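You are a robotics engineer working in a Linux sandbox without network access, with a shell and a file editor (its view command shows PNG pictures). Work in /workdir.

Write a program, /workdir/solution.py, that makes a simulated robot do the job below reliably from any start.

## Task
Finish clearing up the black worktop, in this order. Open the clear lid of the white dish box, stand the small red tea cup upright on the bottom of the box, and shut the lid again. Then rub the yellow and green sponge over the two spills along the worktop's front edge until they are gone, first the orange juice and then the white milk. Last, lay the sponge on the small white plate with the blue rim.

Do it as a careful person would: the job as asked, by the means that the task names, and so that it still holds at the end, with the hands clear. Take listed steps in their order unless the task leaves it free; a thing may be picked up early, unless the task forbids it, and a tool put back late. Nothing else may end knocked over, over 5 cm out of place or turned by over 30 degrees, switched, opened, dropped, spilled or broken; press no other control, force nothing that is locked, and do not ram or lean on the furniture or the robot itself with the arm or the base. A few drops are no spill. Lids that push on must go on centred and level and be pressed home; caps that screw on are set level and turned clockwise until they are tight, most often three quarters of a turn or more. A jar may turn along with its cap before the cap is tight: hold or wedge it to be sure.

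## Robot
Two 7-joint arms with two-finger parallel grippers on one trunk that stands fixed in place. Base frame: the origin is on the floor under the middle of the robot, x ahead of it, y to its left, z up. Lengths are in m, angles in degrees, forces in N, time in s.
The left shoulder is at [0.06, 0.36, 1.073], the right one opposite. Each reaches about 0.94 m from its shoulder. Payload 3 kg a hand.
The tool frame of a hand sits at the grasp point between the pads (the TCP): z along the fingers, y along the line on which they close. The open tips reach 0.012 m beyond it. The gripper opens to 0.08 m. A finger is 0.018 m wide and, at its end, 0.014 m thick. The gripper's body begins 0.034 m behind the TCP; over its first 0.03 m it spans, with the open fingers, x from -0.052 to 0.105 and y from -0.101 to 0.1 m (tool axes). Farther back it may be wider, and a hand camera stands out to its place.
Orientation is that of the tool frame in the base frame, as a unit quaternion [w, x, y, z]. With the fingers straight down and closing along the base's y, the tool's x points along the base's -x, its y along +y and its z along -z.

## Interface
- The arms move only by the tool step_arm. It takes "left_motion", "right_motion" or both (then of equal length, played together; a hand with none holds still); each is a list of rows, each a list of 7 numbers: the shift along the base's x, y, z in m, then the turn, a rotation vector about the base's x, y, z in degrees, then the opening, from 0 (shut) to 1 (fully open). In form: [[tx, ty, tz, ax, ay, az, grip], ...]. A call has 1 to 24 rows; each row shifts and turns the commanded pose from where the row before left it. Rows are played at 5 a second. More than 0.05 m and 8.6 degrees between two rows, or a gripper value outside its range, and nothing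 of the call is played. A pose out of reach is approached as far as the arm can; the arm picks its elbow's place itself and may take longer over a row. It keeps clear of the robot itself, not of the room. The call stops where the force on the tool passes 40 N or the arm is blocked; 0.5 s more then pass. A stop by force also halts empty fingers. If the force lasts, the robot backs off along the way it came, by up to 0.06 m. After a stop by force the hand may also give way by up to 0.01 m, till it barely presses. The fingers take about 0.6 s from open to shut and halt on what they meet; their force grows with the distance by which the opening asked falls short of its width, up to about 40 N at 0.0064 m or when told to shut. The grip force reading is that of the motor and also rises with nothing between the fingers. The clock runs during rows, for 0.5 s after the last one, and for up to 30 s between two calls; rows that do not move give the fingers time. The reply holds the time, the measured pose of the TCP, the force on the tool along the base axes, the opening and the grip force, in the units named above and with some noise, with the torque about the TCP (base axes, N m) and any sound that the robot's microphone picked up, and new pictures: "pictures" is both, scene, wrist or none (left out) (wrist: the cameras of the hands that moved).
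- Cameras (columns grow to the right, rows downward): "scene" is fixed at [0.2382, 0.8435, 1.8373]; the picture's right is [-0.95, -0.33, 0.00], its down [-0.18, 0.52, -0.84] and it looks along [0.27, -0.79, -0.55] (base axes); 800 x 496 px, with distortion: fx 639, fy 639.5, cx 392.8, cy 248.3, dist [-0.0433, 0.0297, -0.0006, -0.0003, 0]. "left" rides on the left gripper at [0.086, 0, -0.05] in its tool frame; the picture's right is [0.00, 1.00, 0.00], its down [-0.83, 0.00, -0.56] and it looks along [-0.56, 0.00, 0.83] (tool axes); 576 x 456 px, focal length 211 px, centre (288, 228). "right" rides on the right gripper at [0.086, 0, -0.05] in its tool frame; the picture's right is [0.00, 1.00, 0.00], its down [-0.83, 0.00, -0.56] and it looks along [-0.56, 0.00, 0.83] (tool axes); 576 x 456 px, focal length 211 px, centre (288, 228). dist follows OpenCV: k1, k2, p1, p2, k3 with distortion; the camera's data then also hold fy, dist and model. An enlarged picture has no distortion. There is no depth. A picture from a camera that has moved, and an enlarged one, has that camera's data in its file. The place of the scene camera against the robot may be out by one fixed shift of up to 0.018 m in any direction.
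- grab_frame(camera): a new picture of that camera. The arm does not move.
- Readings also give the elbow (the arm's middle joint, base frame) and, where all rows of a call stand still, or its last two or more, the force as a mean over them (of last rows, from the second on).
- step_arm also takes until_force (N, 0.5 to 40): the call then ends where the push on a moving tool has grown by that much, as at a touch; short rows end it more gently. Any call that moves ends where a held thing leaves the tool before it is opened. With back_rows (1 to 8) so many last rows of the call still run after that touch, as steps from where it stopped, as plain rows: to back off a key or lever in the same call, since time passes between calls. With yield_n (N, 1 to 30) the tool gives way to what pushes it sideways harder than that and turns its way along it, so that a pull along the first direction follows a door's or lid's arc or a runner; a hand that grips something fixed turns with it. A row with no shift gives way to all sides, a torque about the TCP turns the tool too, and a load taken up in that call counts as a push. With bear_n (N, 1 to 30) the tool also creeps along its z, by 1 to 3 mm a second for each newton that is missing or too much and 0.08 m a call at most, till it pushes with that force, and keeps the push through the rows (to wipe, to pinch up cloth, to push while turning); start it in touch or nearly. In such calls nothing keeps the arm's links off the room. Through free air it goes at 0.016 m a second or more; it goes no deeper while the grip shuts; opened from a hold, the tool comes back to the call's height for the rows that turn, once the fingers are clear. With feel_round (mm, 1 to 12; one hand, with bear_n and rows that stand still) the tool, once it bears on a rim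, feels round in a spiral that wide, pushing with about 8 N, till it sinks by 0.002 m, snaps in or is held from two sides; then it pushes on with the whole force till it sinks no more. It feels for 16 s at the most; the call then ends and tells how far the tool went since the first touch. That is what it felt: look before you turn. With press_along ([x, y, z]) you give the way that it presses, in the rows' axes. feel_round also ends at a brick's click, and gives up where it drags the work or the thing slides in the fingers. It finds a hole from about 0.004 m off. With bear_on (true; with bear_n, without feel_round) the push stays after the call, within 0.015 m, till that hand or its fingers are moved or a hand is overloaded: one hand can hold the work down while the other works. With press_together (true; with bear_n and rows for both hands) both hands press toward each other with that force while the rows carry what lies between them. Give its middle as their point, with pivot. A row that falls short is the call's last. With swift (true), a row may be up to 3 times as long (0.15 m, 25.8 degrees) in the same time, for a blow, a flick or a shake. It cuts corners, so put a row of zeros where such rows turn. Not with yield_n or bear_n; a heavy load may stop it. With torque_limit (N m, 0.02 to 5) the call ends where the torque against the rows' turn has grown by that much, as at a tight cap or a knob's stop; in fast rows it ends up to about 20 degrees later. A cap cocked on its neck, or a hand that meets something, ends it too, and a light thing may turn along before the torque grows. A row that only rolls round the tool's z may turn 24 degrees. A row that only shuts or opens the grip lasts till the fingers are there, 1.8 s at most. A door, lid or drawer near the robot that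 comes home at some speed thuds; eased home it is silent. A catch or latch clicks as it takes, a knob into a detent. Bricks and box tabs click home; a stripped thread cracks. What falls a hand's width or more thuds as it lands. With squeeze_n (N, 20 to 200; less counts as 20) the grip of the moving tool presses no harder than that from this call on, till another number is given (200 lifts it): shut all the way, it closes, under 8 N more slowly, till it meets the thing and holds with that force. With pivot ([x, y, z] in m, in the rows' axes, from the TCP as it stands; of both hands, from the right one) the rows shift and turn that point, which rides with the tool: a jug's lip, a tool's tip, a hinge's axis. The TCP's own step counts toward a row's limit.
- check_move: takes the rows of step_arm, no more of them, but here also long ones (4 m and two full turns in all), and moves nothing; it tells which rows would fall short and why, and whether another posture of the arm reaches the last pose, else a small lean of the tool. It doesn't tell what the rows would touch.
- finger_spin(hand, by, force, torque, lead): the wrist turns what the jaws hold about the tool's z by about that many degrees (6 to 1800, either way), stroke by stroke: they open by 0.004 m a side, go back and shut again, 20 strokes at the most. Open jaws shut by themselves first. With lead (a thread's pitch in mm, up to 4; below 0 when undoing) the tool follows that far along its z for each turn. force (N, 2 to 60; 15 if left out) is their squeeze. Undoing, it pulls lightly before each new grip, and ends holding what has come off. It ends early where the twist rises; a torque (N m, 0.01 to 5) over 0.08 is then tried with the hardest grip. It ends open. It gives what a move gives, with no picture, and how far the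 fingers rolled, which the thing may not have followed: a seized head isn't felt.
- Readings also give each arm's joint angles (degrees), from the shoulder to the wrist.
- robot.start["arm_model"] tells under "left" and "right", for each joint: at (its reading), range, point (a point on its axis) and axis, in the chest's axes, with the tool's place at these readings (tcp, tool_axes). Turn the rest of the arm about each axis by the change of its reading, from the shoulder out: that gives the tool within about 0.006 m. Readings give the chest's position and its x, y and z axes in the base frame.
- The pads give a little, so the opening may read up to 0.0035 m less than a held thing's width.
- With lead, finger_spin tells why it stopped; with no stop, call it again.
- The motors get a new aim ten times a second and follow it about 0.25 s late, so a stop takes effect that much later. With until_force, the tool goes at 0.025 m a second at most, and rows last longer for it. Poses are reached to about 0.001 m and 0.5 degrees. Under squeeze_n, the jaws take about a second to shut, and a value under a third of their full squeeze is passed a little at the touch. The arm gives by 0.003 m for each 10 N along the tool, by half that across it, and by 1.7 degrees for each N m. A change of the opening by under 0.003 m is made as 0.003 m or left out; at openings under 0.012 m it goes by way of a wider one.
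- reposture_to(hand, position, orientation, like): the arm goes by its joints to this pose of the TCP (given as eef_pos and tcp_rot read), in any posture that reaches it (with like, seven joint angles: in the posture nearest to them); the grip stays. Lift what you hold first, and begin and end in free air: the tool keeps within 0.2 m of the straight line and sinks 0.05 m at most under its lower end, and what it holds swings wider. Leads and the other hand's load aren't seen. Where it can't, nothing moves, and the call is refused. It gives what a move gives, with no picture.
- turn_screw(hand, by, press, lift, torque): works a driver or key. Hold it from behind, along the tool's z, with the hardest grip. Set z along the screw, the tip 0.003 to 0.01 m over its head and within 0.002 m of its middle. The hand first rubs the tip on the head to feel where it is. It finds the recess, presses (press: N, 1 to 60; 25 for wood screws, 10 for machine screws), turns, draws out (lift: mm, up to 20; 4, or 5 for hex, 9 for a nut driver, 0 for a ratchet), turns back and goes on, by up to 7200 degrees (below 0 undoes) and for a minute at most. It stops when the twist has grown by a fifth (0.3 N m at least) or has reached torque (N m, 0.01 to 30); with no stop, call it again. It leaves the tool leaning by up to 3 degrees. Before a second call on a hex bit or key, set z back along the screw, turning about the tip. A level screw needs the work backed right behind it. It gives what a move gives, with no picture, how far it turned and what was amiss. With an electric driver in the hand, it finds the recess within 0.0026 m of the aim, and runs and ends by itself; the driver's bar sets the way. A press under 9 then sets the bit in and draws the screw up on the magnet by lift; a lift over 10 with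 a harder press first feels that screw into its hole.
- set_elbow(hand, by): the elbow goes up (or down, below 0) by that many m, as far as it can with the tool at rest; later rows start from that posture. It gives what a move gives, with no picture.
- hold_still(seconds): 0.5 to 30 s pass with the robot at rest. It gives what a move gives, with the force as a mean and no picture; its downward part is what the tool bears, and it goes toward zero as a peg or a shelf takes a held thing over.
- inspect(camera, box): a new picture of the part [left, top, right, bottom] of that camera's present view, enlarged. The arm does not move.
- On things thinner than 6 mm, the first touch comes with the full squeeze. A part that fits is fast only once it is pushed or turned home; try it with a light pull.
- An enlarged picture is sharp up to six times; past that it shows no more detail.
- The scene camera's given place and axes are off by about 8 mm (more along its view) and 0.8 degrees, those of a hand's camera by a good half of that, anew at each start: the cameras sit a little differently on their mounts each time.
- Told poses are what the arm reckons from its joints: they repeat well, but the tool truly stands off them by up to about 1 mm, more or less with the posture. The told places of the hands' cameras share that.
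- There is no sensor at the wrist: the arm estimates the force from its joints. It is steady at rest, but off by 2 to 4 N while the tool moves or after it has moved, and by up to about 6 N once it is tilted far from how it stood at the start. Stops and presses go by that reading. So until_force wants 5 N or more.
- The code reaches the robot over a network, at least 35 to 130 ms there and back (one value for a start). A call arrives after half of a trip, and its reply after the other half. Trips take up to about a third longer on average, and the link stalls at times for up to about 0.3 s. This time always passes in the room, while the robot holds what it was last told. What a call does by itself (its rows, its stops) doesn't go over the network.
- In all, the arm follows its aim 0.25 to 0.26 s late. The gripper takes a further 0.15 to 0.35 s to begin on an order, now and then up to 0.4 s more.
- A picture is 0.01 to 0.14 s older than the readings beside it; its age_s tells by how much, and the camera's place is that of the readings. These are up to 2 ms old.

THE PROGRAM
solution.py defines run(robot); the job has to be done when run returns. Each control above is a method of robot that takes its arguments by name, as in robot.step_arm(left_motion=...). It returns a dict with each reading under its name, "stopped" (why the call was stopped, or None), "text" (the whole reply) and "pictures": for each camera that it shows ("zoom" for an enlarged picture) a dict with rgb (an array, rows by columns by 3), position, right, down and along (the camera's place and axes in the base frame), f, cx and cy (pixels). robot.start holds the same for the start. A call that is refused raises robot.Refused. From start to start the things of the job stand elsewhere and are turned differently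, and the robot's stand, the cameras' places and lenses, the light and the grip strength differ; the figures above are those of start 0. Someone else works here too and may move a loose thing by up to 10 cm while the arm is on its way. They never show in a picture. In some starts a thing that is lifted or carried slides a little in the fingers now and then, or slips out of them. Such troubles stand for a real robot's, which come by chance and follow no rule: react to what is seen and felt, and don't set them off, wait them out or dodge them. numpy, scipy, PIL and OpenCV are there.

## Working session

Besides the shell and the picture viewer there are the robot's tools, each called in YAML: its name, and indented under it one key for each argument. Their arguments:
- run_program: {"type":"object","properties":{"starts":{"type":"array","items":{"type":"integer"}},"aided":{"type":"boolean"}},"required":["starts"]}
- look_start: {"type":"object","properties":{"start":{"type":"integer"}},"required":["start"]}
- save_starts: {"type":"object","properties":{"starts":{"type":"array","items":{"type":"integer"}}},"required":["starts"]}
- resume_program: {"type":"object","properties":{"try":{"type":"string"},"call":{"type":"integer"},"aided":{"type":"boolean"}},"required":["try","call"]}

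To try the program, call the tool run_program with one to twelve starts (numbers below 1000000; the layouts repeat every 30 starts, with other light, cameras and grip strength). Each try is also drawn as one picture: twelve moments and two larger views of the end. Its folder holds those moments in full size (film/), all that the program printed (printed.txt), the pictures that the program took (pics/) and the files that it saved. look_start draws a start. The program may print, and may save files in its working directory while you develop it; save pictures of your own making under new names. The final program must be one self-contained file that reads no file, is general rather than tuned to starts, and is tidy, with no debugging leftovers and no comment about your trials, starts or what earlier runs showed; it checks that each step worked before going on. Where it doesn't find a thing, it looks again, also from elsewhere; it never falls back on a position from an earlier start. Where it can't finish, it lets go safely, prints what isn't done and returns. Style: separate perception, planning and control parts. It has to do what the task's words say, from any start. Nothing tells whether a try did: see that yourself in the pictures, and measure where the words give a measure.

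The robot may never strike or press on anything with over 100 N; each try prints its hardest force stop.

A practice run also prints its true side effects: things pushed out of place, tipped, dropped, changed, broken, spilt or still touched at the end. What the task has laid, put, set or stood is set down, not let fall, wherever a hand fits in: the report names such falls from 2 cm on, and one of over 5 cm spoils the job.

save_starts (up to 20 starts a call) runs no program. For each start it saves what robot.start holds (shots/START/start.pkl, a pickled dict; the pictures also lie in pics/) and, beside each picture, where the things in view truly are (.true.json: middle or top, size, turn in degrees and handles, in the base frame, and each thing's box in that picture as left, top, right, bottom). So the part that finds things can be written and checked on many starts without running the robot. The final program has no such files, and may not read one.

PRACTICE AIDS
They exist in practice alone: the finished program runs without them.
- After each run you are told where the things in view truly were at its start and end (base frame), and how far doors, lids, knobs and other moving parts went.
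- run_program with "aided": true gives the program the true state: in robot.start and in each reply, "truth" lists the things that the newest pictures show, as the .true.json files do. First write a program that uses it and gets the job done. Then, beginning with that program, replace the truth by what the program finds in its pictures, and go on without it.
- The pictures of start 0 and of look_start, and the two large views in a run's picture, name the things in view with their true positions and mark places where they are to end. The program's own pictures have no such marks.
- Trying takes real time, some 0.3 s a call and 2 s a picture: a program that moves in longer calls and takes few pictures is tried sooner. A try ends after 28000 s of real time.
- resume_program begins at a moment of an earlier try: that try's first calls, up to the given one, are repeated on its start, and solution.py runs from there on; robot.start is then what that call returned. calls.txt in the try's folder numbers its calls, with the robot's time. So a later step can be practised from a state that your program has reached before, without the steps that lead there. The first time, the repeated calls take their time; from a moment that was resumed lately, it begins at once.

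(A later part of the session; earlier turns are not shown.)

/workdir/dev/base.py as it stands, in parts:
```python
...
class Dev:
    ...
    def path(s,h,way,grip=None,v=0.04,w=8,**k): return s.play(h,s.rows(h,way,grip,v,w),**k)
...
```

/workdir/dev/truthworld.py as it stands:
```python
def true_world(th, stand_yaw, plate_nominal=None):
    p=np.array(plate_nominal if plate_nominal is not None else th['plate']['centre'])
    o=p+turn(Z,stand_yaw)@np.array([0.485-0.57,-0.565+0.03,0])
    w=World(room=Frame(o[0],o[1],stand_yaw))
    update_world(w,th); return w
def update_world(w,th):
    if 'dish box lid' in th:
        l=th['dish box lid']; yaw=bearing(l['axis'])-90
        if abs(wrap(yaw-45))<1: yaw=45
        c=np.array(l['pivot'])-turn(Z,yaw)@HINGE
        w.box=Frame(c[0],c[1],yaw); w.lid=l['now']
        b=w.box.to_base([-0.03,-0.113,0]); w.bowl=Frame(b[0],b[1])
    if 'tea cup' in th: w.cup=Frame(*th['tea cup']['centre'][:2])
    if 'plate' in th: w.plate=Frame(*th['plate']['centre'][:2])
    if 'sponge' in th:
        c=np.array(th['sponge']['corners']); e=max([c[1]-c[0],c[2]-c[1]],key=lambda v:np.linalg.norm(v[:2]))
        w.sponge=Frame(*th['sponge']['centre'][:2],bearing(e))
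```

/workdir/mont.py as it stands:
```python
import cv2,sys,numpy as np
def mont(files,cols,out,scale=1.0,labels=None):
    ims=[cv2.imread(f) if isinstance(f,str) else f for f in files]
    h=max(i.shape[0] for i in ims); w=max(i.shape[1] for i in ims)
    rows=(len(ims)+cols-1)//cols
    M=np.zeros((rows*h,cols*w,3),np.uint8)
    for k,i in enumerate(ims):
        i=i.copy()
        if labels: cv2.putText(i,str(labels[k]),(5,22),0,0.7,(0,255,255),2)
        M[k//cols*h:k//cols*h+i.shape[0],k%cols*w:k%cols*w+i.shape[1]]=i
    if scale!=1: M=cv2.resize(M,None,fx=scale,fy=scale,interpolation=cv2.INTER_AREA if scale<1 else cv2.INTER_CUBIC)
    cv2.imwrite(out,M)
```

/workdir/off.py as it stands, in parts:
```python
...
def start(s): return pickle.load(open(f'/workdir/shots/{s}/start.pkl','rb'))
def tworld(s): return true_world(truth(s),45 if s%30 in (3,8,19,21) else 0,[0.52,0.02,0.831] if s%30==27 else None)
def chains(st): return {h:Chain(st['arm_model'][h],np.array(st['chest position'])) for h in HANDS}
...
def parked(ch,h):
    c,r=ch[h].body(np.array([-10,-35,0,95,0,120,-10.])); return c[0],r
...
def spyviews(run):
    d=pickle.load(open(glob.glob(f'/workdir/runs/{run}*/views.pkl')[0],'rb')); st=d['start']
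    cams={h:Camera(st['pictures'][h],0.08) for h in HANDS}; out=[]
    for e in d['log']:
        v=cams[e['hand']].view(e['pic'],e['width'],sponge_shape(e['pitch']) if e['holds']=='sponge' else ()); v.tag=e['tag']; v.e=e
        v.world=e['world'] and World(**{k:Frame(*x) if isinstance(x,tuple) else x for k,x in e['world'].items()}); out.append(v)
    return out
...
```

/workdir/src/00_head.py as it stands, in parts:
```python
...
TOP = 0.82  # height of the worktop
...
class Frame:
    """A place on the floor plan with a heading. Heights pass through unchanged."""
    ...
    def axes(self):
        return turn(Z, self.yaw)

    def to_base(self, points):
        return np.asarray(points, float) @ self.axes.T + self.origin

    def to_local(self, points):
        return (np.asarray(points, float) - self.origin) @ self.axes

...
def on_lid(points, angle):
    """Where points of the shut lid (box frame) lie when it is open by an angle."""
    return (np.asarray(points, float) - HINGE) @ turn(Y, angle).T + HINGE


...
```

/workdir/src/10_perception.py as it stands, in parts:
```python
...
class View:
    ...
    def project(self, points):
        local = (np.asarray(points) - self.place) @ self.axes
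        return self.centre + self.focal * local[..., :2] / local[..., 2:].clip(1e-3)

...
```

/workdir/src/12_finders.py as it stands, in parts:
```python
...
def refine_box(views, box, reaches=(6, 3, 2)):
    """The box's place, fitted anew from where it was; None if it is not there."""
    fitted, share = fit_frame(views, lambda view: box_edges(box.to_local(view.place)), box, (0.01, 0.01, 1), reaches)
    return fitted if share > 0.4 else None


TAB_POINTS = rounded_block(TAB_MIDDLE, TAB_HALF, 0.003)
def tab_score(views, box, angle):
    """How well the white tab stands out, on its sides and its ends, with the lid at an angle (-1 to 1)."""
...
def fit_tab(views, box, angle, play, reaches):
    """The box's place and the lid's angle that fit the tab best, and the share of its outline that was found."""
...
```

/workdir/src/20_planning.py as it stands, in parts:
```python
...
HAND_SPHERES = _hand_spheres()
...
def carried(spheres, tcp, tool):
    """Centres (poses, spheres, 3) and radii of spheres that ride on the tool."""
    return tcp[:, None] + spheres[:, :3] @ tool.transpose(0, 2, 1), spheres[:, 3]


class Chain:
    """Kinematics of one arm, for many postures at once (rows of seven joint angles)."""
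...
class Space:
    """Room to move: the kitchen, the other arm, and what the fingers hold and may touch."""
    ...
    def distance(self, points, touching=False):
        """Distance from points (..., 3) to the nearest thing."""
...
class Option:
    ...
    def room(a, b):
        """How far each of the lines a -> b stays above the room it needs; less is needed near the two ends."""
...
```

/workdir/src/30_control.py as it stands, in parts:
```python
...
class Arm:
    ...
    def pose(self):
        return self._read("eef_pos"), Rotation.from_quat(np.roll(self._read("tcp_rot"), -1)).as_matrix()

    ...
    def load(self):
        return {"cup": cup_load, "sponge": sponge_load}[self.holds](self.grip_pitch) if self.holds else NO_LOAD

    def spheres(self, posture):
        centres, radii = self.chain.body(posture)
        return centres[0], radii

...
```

```bash
cd /workdir && for s in 103 112; do echo == $s; cat runs/026_start$s/printed.txt | head -20; awk '/STEP shut the lid/,/STEP find the spills/' runs/026_start$s/log.txt | cut -c1-230; done
```

```text
== 103
103.1 STOP step_arm stopped in row 7 (right hand): the force on the tool passed its limit at 40 N (the readings are from after the
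103.1 retry: the right hand did not arrive: stopped in row 7 (right hand): the force on the t
185.3 STOP step_arm stopped in row 2 (right hand): the arm was blocked (arm near the robot's body); the commanded pose is now the 
185.3 retry: the right hand did not arrive: stopped in row 2 (right hand): the arm was blocke
202.0 STOP step_arm stopped in row 2 (right hand): the arm was blocked (arm near the robot's body); the commanded pose is now the 
202.0 retry: the right hand did not arrive: stopped in row 2 (right hand): the arm was blocke
done, cpu 34
STEP shut the lid
47 75.2 step_arm right {} [0.6625, -0.2471, 1.0485] F [-0.4, 1.0, -1.6] w 0.08 0.0 q [50.8, 15.7, -41.6, 106.5, 3.1, 61.1, 84.4]  {}
48 77.0 reposture_to right {} [0.521, -0.2316, 1.1993] F [0.0, -0.5, 0.4] w 0.08 0.0 q [42.8, -19.1, -24.1, 119.2, -6.2, 74.6, 57.0]  {}
49 78.9 reposture_to right {} [0.3488, -0.2847, 1.305] F [-0.1, 1.0, -1.2] w 0.08 0.0 q [36.8, -54.2, -9.2, 131.9, -15.7, 88.0, 29.6]  {}
50 79.6 step_arm right {} [0.3488, -0.2847, 1.305] F [-0.3, 0.9, -1.1] w 0.08 0.0 q [36.8, -54.2, -9.2, 131.8, -15.6, 88.1, 29.6]  {}
   view 9 survey<shut_lid
       refine_box Frame(x=0.6416713322910121, y=-0.2860733617310318, yaw=-0.505008594496357)
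       fit_tab (Frame(x=0.6416713251548074, y=-0.2860733409231838, yaw=-0.505008594496357), 77.713591684147, 1.0)
       find_lid 77.713591684147
52 83.5 step_arm right {} [0.3488, -0.2846, 1.305] F [-0.3, 0.9, -1.1] w 0.0 0.1 q [36.8, -54.2, -9.2, 131.8, -15.6, 88.1, 29.6]  {}
53 88.8 reposture_to right {} [0.5566, -0.2803, 1.3257] F [0.2, -0.4, -0.2] w 0.0 0.1 q [42.6, -30.8, -25.0, 119.8, -20.7, 56.7, 27.6]  {}
54 90.2 reposture_to right {} [0.7144, -0.2867, 1.3443] F [-1.6, -0.4, -0.6] w 0.0 0.1 q [50.3, -8.6, -41.5, 108.0, -28.0, 25.6, 26.8]  {}
55 91.0 step_arm right {} [0.7142, -0.2864, 1.3445] F [-1.8, 0.3, -0.1] w 0.0 0.0 q [50.2, -8.6, -41.4, 108.1, -28.2, 25.5, 27.1]  {}
   view 10 swing_lid<shut_lid
       fit_tab (Frame(x=0.6467891139255919, y=-0.28477841640419177, yaw=-0.505008594496357), 75.32639431310317, 1.0)
57 92.5 step_arm right {} [0.7649, -0.2863, 1.3099] F [-1.3, -1.1, -0.4] w 0.0 0.1 q [49.4, 3.8, -44.6, 103.3, -10.2, 19.4, 15.3]  {}
58 97.8 step_arm right {} [0.5419, -0.2837, 1.1827] F [2.2, 0.1, 0.6] w 0.0 0.0 q [36.5, -34.0, -24.8, 146.2, -61.5, 31.2, 63.7]  {}
59 101.0 step_arm right {} [0.4811, -0.2829, 1.0574] F [-0.6, -1.9, 1.2] w 0.0 0.1 q [28.9, -32.5, -20.5, 160.5, -75.2, 25.8, 84.5]  {}
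60 103.1 step_arm right {} [0.4753, -0.2829, 1.0277] F [-0.6, -0.1, 1.2] w 0.0 0.0 q [28.7, -29.2, -21.2, 161.5, -80.6, 24.3, 91.3] stopped in row 7 (right hand): the force on the tool passed its limit at 40 N (the readings are fr
RETRY the right hand did not arrive: stopped in row 7 (right hand): the force on the tool passed its limit at 40 N (the readings are from after the stop); the commanded pose is now the measured one
61 104.7 step_arm right {} [0.4751, -0.2831, 1.0278] F [-1.8, -0.6, -0.2] w 0.0796 0.0 q [28.7, -29.3, -21.2, 161.5, -80.6, 24.2, 91.2]  {}
62 106.3 reposture_to right {} [0.4823, -0.3144, 1.1918] F [-0.3, -0.3, -2.4] w 0.0796 0.3 q [31.4, -41.1, -13.9, 146.7, -47.6, 54.9, 60.2]  {}
63 107.9 reposture_to right {} [0.353, -0.2833, 1.305] F [0.7, 1.4, 0.1] w 0.0796 0.2 q [38.5, -53.8, -10.2, 131.5, -16.7, 87.8, 30.1]  {}
64 108.6 step_arm right {} [0.3531, -0.2829, 1.305] F [0.8, 1.4, 0.5] w 0.0796 0.1 q [38.5, -53.6, -10.1, 131.4, -16.6, 88.0, 30.3]  {}
   view 11 survey<shut_lid
       refine_box Frame(x=0.6589971342759403, y=-0.2908994181394554, yaw=-1.0725968079159673)
       fit_tab (Frame(x=0.6589971510632923, y=-0.29089947742506406, yaw=-1.0725968079159673), 7.459682495914169, 1.0)
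       find_lid 7.459682495914169
66 112.5 step_arm right {} [0.3532, -0.2828, 1.305] F [0.5, 1.4, 0.5] w 0.0 0.0 q [38.5, -53.6, -10.2, 131.4, -16.5, 87.9, 30.3]  {}
67 114.8 reposture_to right {} [0.436, -0.2894, 1.2285] F [-0.7, 0.4, 0.7] w 0.0 0.1 q [29.6, -47.6, -6.0, 145.7, -36.8, 62.7, 40.7]  {}
68 116.1 reposture_to right {} [0.4588, -0.2704, 1.1219] F [-1.2, -0.5, 0.3] w 0.0 0.1 q [20.6, -41.6, -1.3, 160.1, -58.0, 37.8, 51.7]  {}
69 116.9 step_arm right {} [0.4587, -0.2703, 1.122] F [-1.3, -0.6, 0.3] w 0.0 0.2 q [20.7, -41.6, -1.4, 160.1, -57.9, 37.8, 51.6]  {}
   view 12 swing_lid<shut_lid
       fit_tab (Frame(x=0.6624857798694725, y=-0.2905853509550233, yaw=-1.0725968079159673), 6.970678703457187, 1.0)
71 118.3 step_arm right {} [0.5026, -0.288, 1.0794] F [-1.3, 0.2, 0.6] w 0.0 0.1 q [13.7, -29.0, -2.8, 156.6, -70.1, 27.2, 60.3]  {}
72 119.7 step_arm right {} [0.4968, -0.2877, 1.0494] F [-0.3, -0.5, 1.8] w 0.0 0.2 q [11.5, -26.3, -0.7, 157.8, -77.2, 25.9, 67.9]  {}
73 121.0 step_arm right {} [0.4945, -0.2877, 1.0313] F [-0.4, -0.3, 4.3] w 0.0 0.1 q [10.8, -24.2, 0.5, 158.0, -80.0, 26.6, 71.6]  {}
74 122.5 step_arm right {} [0.4535, -0.2683, 1.0832] F [-0.6, -0.2, -1.6] w 0.0 0.1 q [17.9, -38.3, 1.4, 162.6, -62.2, 35.1, 57.1]  {}
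75 124.1 step_arm right {} [0.4537, -0.2682, 1.083] F [-0.6, 0.2, -1.4] w 0.0796 0.0 q [17.9, -38.3, 1.4, 162.6, -62.2, 35.1, 57.1]  {}
76 125.6 reposture_to right {} [0.4481, -0.3173, 1.2053] F [-0.9, 1.1, -2.0] w 0.0796 0.1 q [14.4, -44.1, 2.2, 146.7, -31.6, 59.1, 35.0]  {}
77 127.1 reposture_to right {} [0.3686, -0.289, 1.3055] F [-0.5, 0.2, -0.8] w 0.0796 0.0 q [12.9, -50.1, 1.5, 131.0, -2.7, 83.7, 13.9]  {}
78 127.8 step_arm right {} [0.3689, -0.2891, 1.3055] F [-0.7, 0.4, -0.4] w 0.0796 0.1 q [12.9, -50.0, 1.5, 130.9, -2.7, 83.7, 14.0]  {}
   view 13 survey<shut_lid
       refine_box Frame(x=0.6589266147046873, y=-0.28966210536383225, yaw=-1.2707515372673461)
       fit_tab (Frame(x=0.6589266269304297, y=-0.28966225134958423, yaw=-1.2707515372673461), 0.7902030080574648, 0.9)
       find_lid 0.7902030080574648
STEP find the spills
== 112
103.7 STOP step_arm stopped in row 7 (right hand): the force on the tool passed its limit at 40 N (the readings are from after the
103.7 retry: the right hand did not arrive: stopped in row 7 (right hand): the force on the t
165.7 STOP step_arm stopped in row 3 (right hand): the arm was blocked (arm near the robot's body); the commanded pose is now the 
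165.7 retry: the right hand did not arrive: stopped in row 3 (right hand): the arm was blocke
done, cpu 27
STEP shut the lid
47 76.9 step_arm right {} [0.6632, -0.2437, 1.0495] F [1.5, -2.1, 1.9] w 0.08 0.1 q [31.8, 13.2, -20.3, 105.8, -3.6, 61.8, 88.9]  {}
48 78.6 reposture_to right {} [0.5166, -0.2313, 1.224] F [2.6, -0.4, 1.7] w 0.08 0.1 q [34.9, -20.4, -14.6, 118.6, -10.2, 75.2, 59.8]  {}
49 80.3 reposture_to right {} [0.349, -0.2827, 1.3052] F [0.6, 0.2, 0.6] w 0.08 0.0 q [39.9, -54.4, -10.5, 131.7, -17.1, 88.5, 31.3]  {}
50 81.1 step_arm right {} [0.3497, -0.2829, 1.3054] F [0.3, -0.3, 0.4] w 0.08 0.1 q [39.9, -54.3, -10.6, 131.5, -17.1, 88.6, 31.2]  {}
   view 9 survey<shut_lid
       refine_box Frame(x=0.6436259680284537, y=-0.28342228622386634, yaw=-0.25713680631121505)
       fit_tab (Frame(x=0.6436259727110332, y=-0.28342231681943775, yaw=-0.25713680631121505), 77.18191162318777, 1.0)
       find_lid 77.18191162318777
52 84.4 step_arm right {} [0.3497, -0.2828, 1.3054] F [0.3, -0.5, 0.5] w 0.0004 0.1 q [39.9, -54.2, -10.6, 131.5, -17.1, 88.6, 31.3]  {}
53 89.2 reposture_to right {} [0.5582, -0.2737, 1.3252] F [0.7, -0.1, 2.0] w 0.0004 0.0 q [44.3, -30.4, -25.9, 119.3, -20.7, 56.9, 27.8]  {}
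54 90.7 reposture_to right {} [0.7161, -0.2836, 1.3449] F [0.4, -1.4, 0.3] w 0.0004 0.1 q [50.1, -8.0, -41.1, 107.7, -27.5, 25.3, 26.6]  {}
55 91.4 step_arm right {} [0.7162, -0.2834, 1.3448] F [-0.1, -1.6, 0.1] w 0.0004 0.1 q [50.0, -8.0, -41.1, 107.7, -27.6, 25.2, 26.7]  {}
   view 10 swing_lid<shut_lid
       fit_tab (Frame(x=0.640797602180056, y=-0.2843954987541211, yaw=-0.25713680631121505), 76.66471705214404, 0.95)
57 92.9 step_arm right {} [0.7669, -0.285, 1.3102] F [-0.8, -1.7, 1.0] w 0.0004 0.1 q [48.9, 4.3, -44.2, 102.9, -9.4, 19.2, 14.6]  {}
58 98.3 step_arm right {} [0.5447, -0.284, 1.1934] F [1.9, -1.7, 1.5] w 0.0004 0.0 q [36.8, -34.1, -24.9, 145.1, -59.7, 31.5, 61.5]  {}
59 101.6 step_arm right {} [0.475, -0.2844, 1.0577] F [0.3, -1.2, 2.1] w 0.0004 0.1 q [29.2, -34.2, -21.0, 161.6, -74.3, 26.1, 82.8]  {}
60 103.7 step_arm right {} [0.4702, -0.284, 1.0284] F [-0.3, -0.2, 1.9] w 0.0006 0.4 q [27.4, -30.3, -20.3, 162.5, -79.4, 23.6, 89.7] stopped in row 7 (right hand): the force on the tool passed its limit at 40 N (the readings are 
RETRY the right hand did not arrive: stopped in row 7 (right hand): the force on the tool passed its limit at 40 N (the readings are from after the stop); the commanded pose is now the measured one
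61 105.7 step_arm right {} [0.4703, -0.2841, 1.0284] F [0.6, -0.1, 1.4] w 0.0796 0.0 q [27.4, -30.3, -20.3, 162.5, -79.4, 23.6, 89.7]  {}
62 107.3 reposture_to right {} [0.4772, -0.3146, 1.1923] F [0.4, -2.3, 1.2] w 0.0796 0.0 q [30.7, -42.0, -13.2, 147.3, -46.5, 55.0, 59.3]  {}
63 108.8 reposture_to right {} [0.3473, -0.283, 1.3058] F [2.3, 0.2, 1.2] w 0.0796 0.1 q [38.1, -54.3, -9.6, 131.7, -16.1, 88.5, 30.1]  {}
64 109.6 step_arm right {} [0.3473, -0.2834, 1.3051] F [2.5, 0.4, 1.4] w 0.0796 0.0 q [38.0, -54.3, -9.7, 131.7, -16.0, 88.6, 30.2]  {}
   view 11 survey<shut_lid
       refine_box Frame(x=0.6559463945686704, y=-0.29210753812566603, yaw=0.12847974213253602)
       fit_tab (Frame(x=0.6559464112761809, y=-0.29210746231151785, yaw=0.12847974213253602), 6.9520689223915655, 1.0)
       find_lid 6.9520689223915655
66 112.7 step_arm right {} [0.3473, -0.2834, 1.3051] F [2.6, 0.3, 1.6] w 0.0 19.8 q [38.0, -54.3, -9.7, 131.7, -16.0, 88.6, 30.2]  {}
67 115.1 reposture_to right {} [0.4316, -0.3106, 1.2166] F [0.1, 0.8, 2.2] w 0.0 19.7 q [43.2, -50.7, -17.4, 145.5, -44.9, 71.0, 44.4]  {}
68 116.6 reposture_to right {} [0.4547, -0.2753, 1.1194] F [-0.6, -2.1, 2.1] w 0.0 19.5 q [49.7, -47.6, -25.7, 159.4, -74.2, 54.7, 58.8]  {}
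69 117.4 step_arm right {} [0.4548, -0.2753, 1.1198] F [-0.6, -2.0, 2.0] w 0.0 19.7 q [49.8, -47.7, -25.8, 159.4, -74.1, 54.7, 58.8]  {}
   view 12 swing_lid<shut_lid
       fit_tab (Frame(x=0.6600816979511874, y=-0.2914977643368276, yaw=0.12847974213253602), 6.442220376825517, 1.0)
71 118.8 step_arm right {} [0.4985, -0.2923, 1.0768] F [-0.1, -0.6, 4.1] w 0.0 19.3 q [48.2, -36.0, -33.6, 156.4, -84.4, 44.0, 65.5]  {}
72 120.0 step_arm right {} [0.4941, -0.2924, 1.0477] F [0.9, -1.1, 2.3] w 0.0 20.0 q [48.8, -33.1, -35.1, 157.9, -88.6, 42.8, 70.1]  {}
73 121.3 step_arm right {} [0.4918, -0.2927, 1.0312] F [0.3, -0.3, 6.9] w 0.0 19.1 q [48.7, -30.7, -35.3, 158.3, -90.4, 42.3, 72.9]  {}
74 122.7 step_arm right {} [0.4514, -0.2736, 1.082] F [2.0, -3.3, 1.5] w 0.0 19.4 q [49.5, -44.0, -26.6, 161.8, -78.1, 53.0, 63.9]  {}
75 124.5 step_arm right {} [0.4514, -0.2736, 1.0824] F [2.0, -3.1, 2.2] w 0.08 0.1 q [49.5, -44.0, -26.6, 161.8, -78.0, 53.0, 63.8]  {}
76 125.9 reposture_to right {} [0.4443, -0.2979, 1.2024] F [-1.4, -1.9, 1.6] w 0.08 0.1 q [48.5, -48.8, -20.6, 145.8, -49.9, 70.5, 49.6]  {}
77 127.3 reposture_to right {} [0.3665, -0.2905, 1.3056] F [-0.2, 0.5, 0.1] w 0.08 0.1 q [50.8, -54.7, -17.4, 129.8, -24.2, 90.3, 36.1]  {}
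78 128.1 step_arm right {} [0.3666, -0.2905, 1.3057] F [-0.6, 0.8, 0.3] w 0.08 0.0 q [50.9, -54.6, -17.5, 129.7, -24.1, 90.5, 36.1]  {}
   view 13 survey<shut_lid
       refine_box Frame(x=0.6550356219201818, y=-0.2889788215221538, yaw=0.15429594983752426)
       fit_tab (Frame(x=0.6550356222881009, y=-0.28897897740565087, yaw=0.15429594983752426), 0.881618639548088, 0.9166666666666666)
       find_lid 0.881618639548088
STEP find the spills
```

```bash
cd /workdir && cat > t12.py <<'E'
from off import *
import os
for r in sorted(glob.glob('runs/02[3-6]_*')):
    if not os.path.exists(r+'/views.pkl'): continue
    try: V=spyviews(os.path.basename(r))
    except Exception as e: print(r,e); continue
    out=[]
    for v in V:
        if v.tag.startswith('survey'):
            b=refine_box([v],v.world.box)
            if not b: out.append('nobox'); continue
            A=np.arange(0,83.); sc=np.array([tab_score([v],b,a) for a in A]); a=A[sc.argmax()]
            sh=fit_tab([v],b,a,1e-5,(3,2))[2]
            sec=sc[np.abs(A-a)>8].max()
            row=v.project(b.to_base(on_lid(TAB_POINTS,80)))[:,1].max(); top=v.project(v.world.room.to_base([0,0.23,TOP]))[1]
            out.append(f'{a:.0f}:{sc.max():.2f}/{sec:.2f}/{sh:.2f}')
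    print(os.path.basename(r),f'row {row:.0f} top {top:.0f}',' '.join(out))
E
python3 t12.py
```

```text
023_start1 row 391 top 45 1:0.97/0.48/0.97 74:1.00/0.21/0.73 74:1.00/0.17/0.75 2:0.95/0.26/0.98 1:0.97/0.33/0.98 1:0.96/0.29/0.98
023_start10 row 393 top 47 1:0.90/0.26/0.80 0:0.85/0.29/0.78 78:1.00/0.28/0.62 78:1.00/0.30/0.62 78:1.00/0.30/0.58 79:1.00/0.37/0.87 79:1.00/0.31/0.85 78:1.00/0.25/0.52 78:1.00/0.30/0.60
023_start2 row 391 top 50 1:0.96/0.37/0.97 73:1.00/0.40/0.87 73:1.00/0.34/0.60 1:0.96/0.32/0.95 1:1.00/0.39/0.98 1:0.96/0.38/0.97
023_start4 row 390 top 50 1:0.95/0.40/0.92 76:1.00/0.32/0.67 75:1.00/0.37/0.90 1:0.94/0.37/0.87 1:0.95/0.38/0.88 1:0.97/0.39/0.88
023_start5 row 392 top 46 1:0.90/0.38/0.97 73:1.00/0.44/0.72 73:1.00/0.45/0.95 1:0.93/0.29/0.98 1:0.97/0.36/0.92 1:0.95/0.46/0.97
023_start6 row 387 top 47 1:0.99/0.38/1.00 73:1.00/0.31/0.97 74:1.00/0.27/0.95 1:0.99/0.30/0.98 1:0.98/0.32/0.97 1:0.96/0.37/1.00
023_start7 row 391 top 47 1:0.97/0.38/0.85 76:1.00/0.40/0.95 75:1.00/0.40/0.97 1:0.95/0.42/0.87 1:0.94/0.38/0.87
023_start8 row 398 top 46 1:0.95/0.35/0.85 1:0.97/0.33/0.87 77:1.00/0.20/0.60 77:1.00/0.34/0.78 1:0.97/0.29/0.87 1:0.95/0.28/0.82 1:0.93/0.34/0.85
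025_start37 row 394 top 51 1:0.91/0.26/0.95 72:1.00/0.44/0.62 72:1.00/0.22/0.68 1:0.97/0.31/0.95 1:0.90/0.32/0.95 2:0.93/0.30/0.95
025_start40 row 389 top 50 1:0.92/0.32/0.93 73:1.00/0.16/0.95 73:1.00/0.27/1.00 1:0.96/0.39/0.97 1:1.00/0.42/0.97 1:1.00/0.32/1.00
025_start41 row 387 top 48 1:0.98/0.38/0.98 74:0.50/0.14/0.74 74:0.50/0.25/0.94 1:0.98/0.27/0.98 1:0.99/0.38/0.98 1:0.99/0.31/0.98
025_start42 row 390 top 54 1:0.94/0.38/0.97 74:1.00/0.16/1.00 74:1.00/0.28/1.00 1:0.95/0.39/0.95 1:0.97/0.40/0.98 1:0.92/0.41/1.00
025_start43 row 397 top 46 1:0.93/0.39/0.95 1:0.97/0.42/0.98 1:0.96/0.37/0.87 1:0.97/0.34/0.97 1:0.96/0.39/0.90 1:0.95/0.37/0.92
025_start44 row 388 top 53 1:0.93/0.33/0.97 73:1.00/0.22/0.90 73:1.00/0.34/1.00 2:0.96/0.25/0.98 1:0.91/0.38/0.97 1:0.93/0.38/1.00
025_start45 row 390 top 44 1:0.95/0.33/0.92 75:1.00/0.24/1.00 75:1.00/0.19/0.75 1:0.97/0.30/0.88 1:0.98/0.33/0.87 1:0.97/0.28/0.88
025_start46 row 392 top 52 1:0.94/0.45/1.00 73:1.00/0.36/0.70 73:1.00/0.28/0.72 1:0.94/0.39/0.97 1:0.93/0.38/0.98 1:0.94/0.37/0.97
025_start48 row 389 top 48 1:0.97/0.33/0.95 75:1.00/0.32/0.77 75:1.00/0.28/0.68 1:0.95/0.45/0.87 1:0.96/0.28/0.93 1:0.96/0.38/0.90
025_start49 row 392 top 50 1:0.96/0.26/0.95 75:1.00/0.32/1.00 74:1.00/0.35/0.90 1:0.93/0.29/0.92 1:0.94/0.36/0.97 1:0.92/0.30/0.92
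026_start103 row 392 top 33 1:0.92/0.23/0.90 74:1.00/0.28/0.95 75:1.00/0.25/1.00 7:1.00/0.30/1.00 1:0.94/0.41/0.90 1:0.94/0.36/0.88 1:0.94/0.42/0.88
026_start110 row 395 top 47 1:0.94/0.32/0.95 74:1.00/0.32/1.00 74:1.00/0.32/0.80 1:0.99/0.47/0.98 1:0.99/0.37/1.00 1:0.98/0.28/0.98
026_start111 row 390 top 46 1:1.00/0.50/1.00 75:1.00/0.28/0.87 75:1.00/0.27/0.53 1:0.92/0.43/0.97 1:0.97/0.42/1.00
026_start112 row 391 top 46 1:0.93/0.32/0.87 75:1.00/0.37/1.00 75:1.00/0.33/0.68 7:1.00/0.17/1.00 1:0.98/0.37/0.92 1:0.92/0.34/0.90 1:0.93/0.33/0.88
026_start113 row 387 top 49 1:1.00/0.18/0.97 74:0.50/0.21/1.00 74:0.50/0.19/1.00 1:0.98/0.31/0.97 1:0.98/0.10/0.95 1:1.00/0.25/0.98
026_start114 row 394 top 45 1:0.94/0.14/0.85 77:1.00/0.36/0.92 76:1.00/0.35/0.75 0:0.85/0.45/0.78 1:0.92/0.17/0.83 1:0.91/0.20/0.78
026_start116 row 386 top 52 1:0.97/0.16/0.98 28:0.34/0.18/0.47 28:0.34/0.17/0.48 28:0.30/0.17/0.47 28:0.23/0.16/0.47 29:0.54/0.31/0.48 28:0.29/0.20/0.48 29:0.54/0.32/0.48 28:0.40/0.19/0.47
026_start117 row 388 top 50 1:0.97/0.35/0.90 75:0.50/0.14/0.81 74:0.50/0.16/0.85 1:0.92/0.22/0.88 1:0.98/0.18/0.90 1:0.97/0.13/0.90
026_start118 row 390 top 51 1:0.94/0.34/0.98 76:1.00/0.28/1.00 76:1.00/0.27/0.95 1:0.97/0.30/0.93 1:0.91/0.31/0.95 1:0.93/0.36/0.95
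026_start119 row 391 top 48 1:0.92/0.37/0.95 74:1.00/0.27/1.00 74:1.00/0.37/0.77 1:0.99/0.23/1.00 1:0.98/0.32/0.98 1:0.99/0.30/1.00
```

```bash
cd /workdir && cat > t13.py <<'E'
from off import *
for run,box,qs in (('026_start103',Frame(0.6467891,-0.284778,-0.505),[[28.9, -32.5, -20.5, 160.5, -75.2, 25.8, 84.5],[28.7, -29.2, -21.2, 161.5, -80.6, 24.3, 91.3]]),('026_start112',Frame(0.6408,-0.2844,-0.257),[[29.2, -34.2, -21.0, 161.6, -74.3, 26.1, 82.8],[27.4, -30.3, -20.3, 162.5, -79.4, 23.6, 89.7]])):
    d=pickle.load(open(f'runs/{run}/views.pkl','rb')); ch=chains(d['start']); V=spyviews(run); w=V[10].world; w.box=box
    for q,lid in zip(qs,(6,0)):
        w.lid=lid; sp=Space(w,parked(ch,'left'),0.0,('lid','rim'))
        p,a=ch['right'].pose(np.array(q)); print(box.to_local(p),'z',box.axes.T@a[:,2],'y',box.axes.T@a[:,1])
        c,r=carried(HAND_SPHERES,p[None],a[None]); g=sp.distance(c)[0]-r; i=np.argsort(g)[:3]; print(HAND_SPHERES[i],g[i], box.to_local(c[0][i]))
        c,r=ch['right'].spheres(np.array([q])); print((sp.distance(c)[0]-r).round(3))
E
python3 t13.py; grep -n "" runs/026_start103/calls.txt | sed -n 55,64p | cut -c1-200; ls runs/026_start103/film
```

```text
[-0.165  0.001  1.058] z [ 0.668 -0.154 -0.728] y [ 0.224  0.975 -0.001]
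[[-0.014  0.095 -0.044  0.008]
 [-0.014  0.071 -0.044  0.008]
 [ 0.     0.081 -0.06   0.022]] [0.025 0.03  0.034] [[-0.164  0.098  1.099]
 [-0.169  0.075  1.099]
 [-0.187  0.089  1.101]]
[0.16  0.171 0.178 0.156 0.263 0.301 0.337 0.346 0.356 0.35  0.343 0.263 0.322 0.381 0.32  0.337 0.315]
[-0.172 -0.     1.027] z [ 0.65  -0.164 -0.742] y [ 0.242  0.97  -0.002]
[[-0.014  0.095 -0.044  0.008]
 [-0.014  0.071 -0.044  0.008]
 [-0.041  0.012 -0.058  0.013]] [0.019 0.025 0.027] [[-0.167  0.097  1.069]
 [-0.173  0.074  1.069]
 [-0.177  0.014  1.098]]
[0.144 0.167 0.181 0.141 0.266 0.298 0.326 0.329 0.341 0.355 0.35  0.272 0.331 0.39  0.327 0.342 0.32 ]
[-0.165 -0.     1.059] z [ 0.665 -0.148 -0.732] y [0.219 0.976 0.001]
[[-0.014  0.095 -0.044  0.008]
 [-0.014  0.071 -0.044  0.008]
 [-0.041  0.012 -0.058  0.013]] [0.025 0.03  0.035] [[-0.164  0.097  1.1  ]
 [-0.169  0.073  1.1  ]
 [-0.172  0.013  1.129]]
[0.161 0.171 0.179 0.156 0.264 0.302 0.338 0.347 0.352 0.342 0.335 0.255 0.314 0.373 0.315 0.332 0.312]
[-0.171 -0.001  1.028] z [ 0.648 -0.158 -0.745] y [0.238 0.971 0.001]
[[-0.014  0.095 -0.044  0.008]
 [-0.014  0.071 -0.044  0.008]
 [-0.041  0.012 -0.058  0.013]] [0.018 0.024 0.026] [[-0.166  0.096  1.07 ]
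 [-0.172  0.073  1.07 ]
 [-0.176  0.013  1.099]]
[0.144 0.167 0.18  0.14  0.266 0.298 0.326 0.33  0.341 0.352 0.347 0.27  0.329 0.388 0.326 0.34  0.318]
55:55 91.0 s step_arm
56:56 91.1 s grab_frame
57:57 92.5 s step_arm
58:58 97.8 s step_arm
59:59 101.0 s step_arm
60:60 103.1 s step_arm
61:61 104.7 s step_arm
62:62 106.3 s reposture_to
63:63 107.9 s reposture_to
64:64 108.6 s step_arm
00_0s.png
01_20s.png
02_48s.png
03_66s.png
04_84s.png
05_103s.png
06_128s.png
07_153s.png
08_185s.png
09_221s.png
10_282s.png
11_321s.png
```

View /workdir/runs/026_start103/film/05_103s.png

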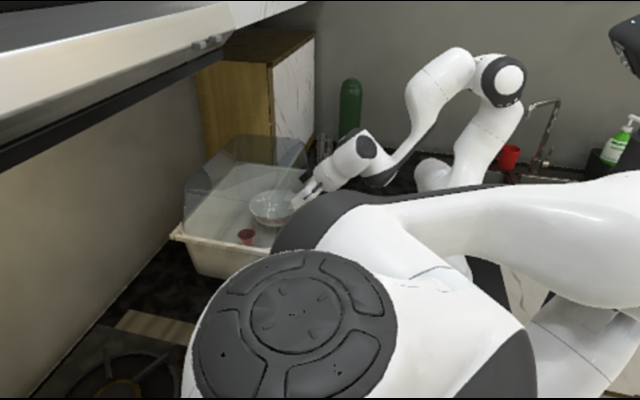

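```bash
cd /workdir && for s in 110 113 117 118 119; do echo == $s;  awk '/STEP shut the lid/,/STEP find the spills/' runs/026_start$s/log.txt | grep -A7 'swing_lid' | cut -c1-200 | tail -7; done
```

```text
== 110
       fit_tab (Frame(x=0.7454966047349119, y=-0.28590637332147556, yaw=0.3797231469091712), 75.9447572014011, 0.9666666666666667)
69 115.1 step_arm right {} [0.8675, -0.2857, 1.3106] F [-1.3, -1.9, 2.0] w 0.0 22.4 q [5.7, 23.0, -0.3, 75.4, -8.4, 26.8, 10.4]  {}
70 120.4 step_arm right {} [0.6419, -0.2872, 1.1828] F [0.1, -2.1, 0.4] w 0.0 21.7 q [4.4, -13.2, 1.0, 135.7, -20.2, 10.5, 23.2]  {}
71 123.6 step_arm right {} [0.5825, -0.287, 1.0577] F [-1.3, -1.7, 2.0] w 0.0 21.8 q [-13.6, -11.8, 15.9, 150.7, -34.7, -2.7, 37.8]  {}
72 125.8 step_arm right {} [0.5788, -0.287, 1.028] F [1.0, -2.4, 7.5] w 0.0 22.1 q [-35.4, -9.7, 35.9, 150.9, -42.6, -7.2, 45.8]  {}
73 128.0 step_arm right {} [0.5391, -0.2869, 1.0833] F [-0.6, -1.3, 1.6] w 0.0 22.0 q [3.3, -22.7, 1.6, 157.0, -27.5, 4.3, 30.9]  {}
74 129.6 step_arm right {} [0.5386, -0.2868, 1.0831] F [-0.8, -1.7, 1.6] w 0.0794 0.0 q [3.2, -22.8, 1.6, 157.1, -27.5, 4.3, 30.9]  {}
== 113
       fit_tab (Frame(x=0.7485751923878937, y=-0.3354264722775188, yaw=0.03664670135028368), 74.20960456618349, 1.0)
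56 98.6 step_arm right {} [0.8599, -0.3361, 1.3088] F [-0.7, -0.2, -1.1] w 0.0006 0.0 q [2.1, 20.4, -0.4, 79.6, -3.6, 24.9, 4.2]  {}
57 104.7 step_arm right {} [0.6439, -0.3354, 1.1789] F [-1.4, -0.5, -0.2] w 0.0006 0.1 q [0.8, -13.3, 0.8, 137.1, -7.9, 8.7, 9.0]  {}
58 107.8 step_arm right {} [0.5857, -0.3356, 1.0569] F [-1.4, -0.5, -0.4] w 0.0006 0.1 q [-7.2, -11.5, 7.7, 152.9, -12.3, -4.8, 13.3]  {}
59 109.8 step_arm right {} [0.5808, -0.3344, 1.0283] F [-3.1, -0.7, 6.7] w 0.0006 0.0 q [-17.7, -8.5, 18.0, 154.5, -12.7, -8.9, 14.2]  {}
60 111.2 step_arm right {} [0.5415, -0.3358, 1.0811] F [-0.2, 0.4, -0.8] w 0.0006 0.1 q [0.3, -23.0, 0.9, 159.0, -10.6, 1.9, 11.5]  {}
61 112.9 step_arm right {} [0.5416, -0.3355, 1.0815] F [-0.8, 0.0, -0.2] w 0.0794 0.1 q [0.3, -23.0, 0.9, 159.0, -10.6, 2.0, 11.5]  {}
== 117
       fit_tab (Frame(x=0.745252014536577, y=-0.28361311820003965, yaw=-1.3199066298618538), 76.28537663867372, 1.0)
58 96.9 step_arm right {} [0.8688, -0.2865, 1.3101] F [-0.2, 0.8, -0.9] w 0.0 0.0 q [5.8, 23.3, -0.5, 74.8, -11.3, 27.4, 14.4]  {}
59 102.2 step_arm right {} [0.6412, -0.2811, 1.1824] F [2.1, 2.1, -1.7] w 0.0 0.1 q [4.9, -13.1, 0.9, 135.2, -25.9, 11.3, 30.5]  {}
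60 105.4 step_arm right {} [0.5811, -0.2795, 1.0566] F [1.4, -0.5, -0.7] w 0.0 0.1 q [-17.5, -11.8, 19.1, 148.9, -48.5, -1.7, 53.1]  {}
61 107.3 step_arm right {} [0.5759, -0.2794, 1.0294] F [-1.2, -1.5, 15.1] w 0.0 0.1 q [-31.9, -9.1, 31.0, 146.6, -67.9, -3.8, 71.4]  {}
62 108.7 step_arm right {} [0.5361, -0.2786, 1.0809] F [0.4, 1.4, -2.3] w 0.0 0.0 q [2.7, -22.8, 2.4, 156.6, -35.6, 5.2, 40.9]  {}
63 110.4 step_arm right {} [0.5359, -0.2785, 1.0814] F [0.8, 0.6, -2.8] w 0.08 0.0 q [2.6, -22.8, 2.5, 156.6, -35.6, 5.2, 40.9]  {}
== 118
       fit_tab (Frame(x=0.7394276705840063, y=-0.28286032158451724, yaw=-1.1687774248267848), 77.3800361322492, 1.0)
58 101.9 step_arm right {} [0.8694, -0.2853, 1.3118] F [0.4, 0.7, 1.0] w 0.0 0.0 q [6.5, 23.4, -1.2, 74.6, -11.0, 27.1, 13.5]  {}
59 107.2 step_arm right {} [0.6378, -0.2809, 1.1847] F [1.1, 1.6, -0.1] w 0.0 0.0 q [6.1, -13.8, -0.2, 135.6, -25.6, 11.8, 29.6]  {}
60 110.6 step_arm right {} [0.576, -0.2791, 1.0572] F [0.6, 0.9, 0.2] w 0.0 0.1 q [-13.7, -12.7, 16.0, 150.0, -45.3, -0.8, 49.7]  {}
61 112.5 step_arm right {} [0.5706, -0.2797, 1.028] F [-0.7, 0.3, 10.7] w 0.0 0.1 q [-34.8, -10.6, 34.2, 148.8, -61.9, -5.1, 65.5]  {}
62 113.9 step_arm right {} [0.5306, -0.2784, 1.0812] F [1.6, 0.4, 0.1] w 0.0 0.1 q [2.5, -23.9, 3.1, 157.5, -34.8, 5.7, 40.0]  {}
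63 115.6 step_arm right {} [0.5302, -0.2785, 1.0816] F [0.6, -0.4, 0.4] w 0.08 0.1 q [2.4, -24.0, 3.1, 157.5, -34.8, 5.8, 40.1]  {}
== 119
       fit_tab (Frame(x=0.7442169250257819, y=-0.28455333767712965, yaw=-0.3715149858850323), 75.76978643866192, 1.0)
57 93.2 step_arm right {} [0.864, -0.2852, 1.3118] F [-2.2, -1.7, 0.1] w 0.0 16.2 q [6.4, 22.3, -1.1, 76.2, -10.5, 26.8, 13.2]  {}
58 98.5 step_arm right {} [0.6467, -0.2835, 1.1895] F [-1.2, -2.0, 0.9] w 0.0 15.3 q [5.8, -12.7, -0.1, 134.1, -23.9, 11.6, 27.4]  {}
59 101.9 step_arm right {} [0.5805, -0.2835, 1.0574] F [-2.5, -2.3, 2.0] w 0.0 16.1 q [-15.5, -12.0, 17.2, 149.6, -44.5, -1.7, 48.3]  {}
60 103.8 step_arm right {} [0.5757, -0.2838, 1.0277] F [-1.9, -4.0, 13.6] w 0.0 16.4 q [-35.3, -9.3, 33.9, 147.0, -66.8, -4.7, 69.3]  {}
61 105.2 step_arm right {} [0.5356, -0.2836, 1.0818] F [-0.9, -2.6, -0.1] w 0.0 15.2 q [2.7, -23.1, 1.8, 156.9, -35.0, 5.2, 39.0]  {}
62 106.9 step_arm right {} [0.5355, -0.2832, 1.0817] F [-0.9, -1.7, -0.6] w 0.0795 0.1 q [2.6, -23.1, 2.0, 156.9, -35.1, 5.2, 39.1]  {}
```

```bash
cd /workdir && for s in 103 112; do echo == $s;  awk '/STEP wipe up the orange/,/STEP wipe up the white/' runs/026_start$s/log.txt | grep -B5 -A5 'blocked' | grep -v RETRY | cut -c1-190 ; done; python3 -c "
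from off import *
st=start(13); print(st['arm_model']['right']['range'], st['chest position']); print(Chain(st['arm_model']['right'],np.array(st['chest position'])).shoulder, tworld(13))"
```

```text
== 103
       find_plate None
       find_rest 1688
113 181.6 step_arm right {} [0.3991, -0.2911, 0.9016] F [0.7, 0.1, -0.3] w 0.0374 7.8 q [60.2, -31.6, -67.6, 168.8, -61.3, 23.7, 20.3]  {}
114 182.7 step_arm right {} [0.3991, -0.2906, 0.8561] F [-0.9, 0.9, -0.2] w 0.0374 8.5 q [72.0, -10.2, -77.4, 169.5, -50.0, 2.1, 13.6]  {}
115 184.5 step_arm right {'until_force': 5} [0.4002, -0.29, 0.8398] F [-0.1, 0.3, 1.5] w 0.0374 7.7 q [99.7, -4.8, -100.2, 171.1, -31.2, -4.7, 0.3] stopped in row 6 (right hand): the force o
116 185.3 step_arm right {} [0.4002, -0.2901, 0.8399] F [0.3, 0.5, 1.6] w 0.0374 7.4 q [99.2, -4.8, -99.8, 171.1, -31.2, -4.6, 0.3] stopped in row 2 (right hand): the arm was blocked (arm ne
117 187.4 hold_still right {} [0.4001, -0.2899, 0.8399] F [0.4, 0.3, 1.7] w 0.0374 8.3 q [99.2, -4.8, -99.8, 171.1, -31.2, -4.6, 0.3]  {}
118 190.7 step_arm right {'until_force': 20} [0.4002, -0.29, 0.9098] F [-0.4, 0.2, -1.8] w 0.0374 7.9 q [55.1, -30.1, -60.6, 169.6, -53.6, 22.6, 14.9]  {}
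119 192.7 step_arm right {} [0.4296, -0.3545, 1.0462] F [-1.0, 0.1, -1.1] w 0.0374 7.9 q [45.2, -46.2, -42.7, 155.6, -36.7, 58.9, 29.8]  {}
   view 21 look<spill_left
       find_plate None
--
       find_plate Frame(x=0.4184385851776931, y=0.016892837293733306, yaw=-0.2976678639554698)
       find_rest 1361
123 198.2 step_arm right {} [0.4025, -0.3011, 0.9016] F [-0.4, 1.0, 0.4] w 0.0374 7.8 q [61.6, -34.6, -71.9, 167.9, -55.9, 25.9, -2.7]  {}
124 199.5 step_arm right {} [0.404, -0.301, 0.8558] F [-0.1, 0.9, -0.2] w 0.0374 7.5 q [76.9, -15.8, -86.1, 168.5, -47.6, 6.1, -7.5]  {}
125 201.2 step_arm right {'until_force': 5} [0.404, -0.3012, 0.8398] F [0.2, 0.3, 2.0] w 0.0374 8.1 q [94.1, -11.1, -101.0, 169.1, -38.8, -0.1, -13.7] stopped in row 6 (right hand): the forc
126 202.0 step_arm right {} [0.404, -0.3014, 0.8399] F [0.1, -0.4, 2.5] w 0.0374 8.1 q [93.7, -11.1, -100.7, 169.1, -38.7, 0.0, -13.7] stopped in row 2 (right hand): the arm was blocked (arm
127 204.1 hold_still right {} [0.404, -0.3011, 0.84] F [0.0, -0.5, 2.4] w 0.0374 7.9 q [93.7, -11.2, -100.7, 169.1, -38.7, 0.0, -13.7]  {}
128 207.6 step_arm right {'until_force': 20} [0.3919, -0.3133, 0.9068] F [0.2, 0.7, -1.3] w 0.0374 7.8 q [51.7, -33.9, -63.8, 170.9, -50.2, 24.7, -8.4]  {}
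129 209.5 reposture_to right {} [0.3399, -0.3354, 0.8971] F [-0.4, 0.1, -1.6] w 0.0374 8.2 q [39.2, -24.0, -32.4, 167.8, -34.2, 50.3, -1.0]  {}
130 210.8 reposture_to right {} [0.4286, -0.3481, 1.0473] F [0.2, 0.0, -1.1] w 0.0374 7.7 q [37.5, -42.0, -36.2, 156.2, -26.1, 54.8, -2.9]  {}
131 211.5 step_arm right {} [0.4289, -0.3479, 1.0466] F [0.1, -0.3, -0.6] w 0.0374 8.2 q [37.5, -42.0, -36.3, 156.2, -26.1, 54.7, -2.9]  {}
== 112
       find_plate None
       find_rest 1667
102 161.7 step_arm right {} [0.4008, -0.2914, 0.9011] F [1.8, -2.5, 0.7] w 0.0386 7.9 q [61.4, -32.1, -69.1, 168.4, -61.6, 24.1, 20.0]  {}
103 162.8 step_arm right {} [0.4023, -0.2915, 0.8561] F [2.3, -1.1, 1.7] w 0.0386 7.9 q [72.4, -9.9, -77.5, 169.3, -48.1, 2.2, 12.2]  {}
104 164.7 step_arm right {'until_force': 5} [0.4024, -0.291, 0.8393] F [0.2, -1.9, 1.6] w 0.0386 7.7 q [102.5, -4.9, -102.6, 170.8, -28.9, -4.5, -1.5] stopped in row 7 (right hand): the forc
105 165.7 step_arm right {} [0.4022, -0.3058, 0.8393] F [0.5, -0.8, 3.8] w 0.0386 7.6 q [95.8, -5.5, -99.5, 170.9, -32.3, -4.1, -1.9] stopped in row 3 (right hand): the arm was blocked (arm 
106 167.8 hold_still right {} [0.4021, -0.3053, 0.8395] F [0.9, -0.8, 3.8] w 0.0386 7.8 q [95.8, -5.5, -99.5, 170.9, -32.3, -4.1, -1.9]  {}
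107 171.1 step_arm right {'until_force': 20} [0.402, -0.3056, 0.9099] F [0.5, 0.5, -0.4] w 0.0386 7.6 q [52.3, -30.4, -60.6, 169.7, -52.7, 22.8, 11.4]  {}
108 173.4 step_arm right {} [0.4098, -0.3528, 1.1205] F [1.0, -0.6, -1.5] w 0.0386 8.1 q [43.2, -52.7, -33.9, 150.2, -30.4, 71.5, 27.7]  {}
   view 19 look<spill_left
       find_plate Frame(x=0.4204491887752006, y=0.01848571615573434, yaw=-0.07840016838280973)
[[-164.0, 164.0], [-99.0, 99.0], [-164.0, 164.0], [6.0, 174.0], [-164.0, 164.0], [-33.0, 179.0], [-209.0, 119.0]] [0.0001, -0.0001, 1.073]
[ 0.06  -0.36   1.073] World(room=Frame(x=np.float64(0.335), y=np.float64(-0.5149999999999999), yaw=0), box=Frame(x=np.float64(0.64), y=np.float64(-0.285), yaw=0.0), lid=-0.0, bowl=Frame(x=np.float64(0.61), y=np.float64(-0.39799999999999996), yaw=0.0), cup=Frame(x=0.414, y=-0.251, yaw=0.0), sponge=Frame(x=0.599, y=0.04, yaw=-169.0661832142442), plate=Frame(x=0.42, y=0.02, yaw=0.0), spills={})
```

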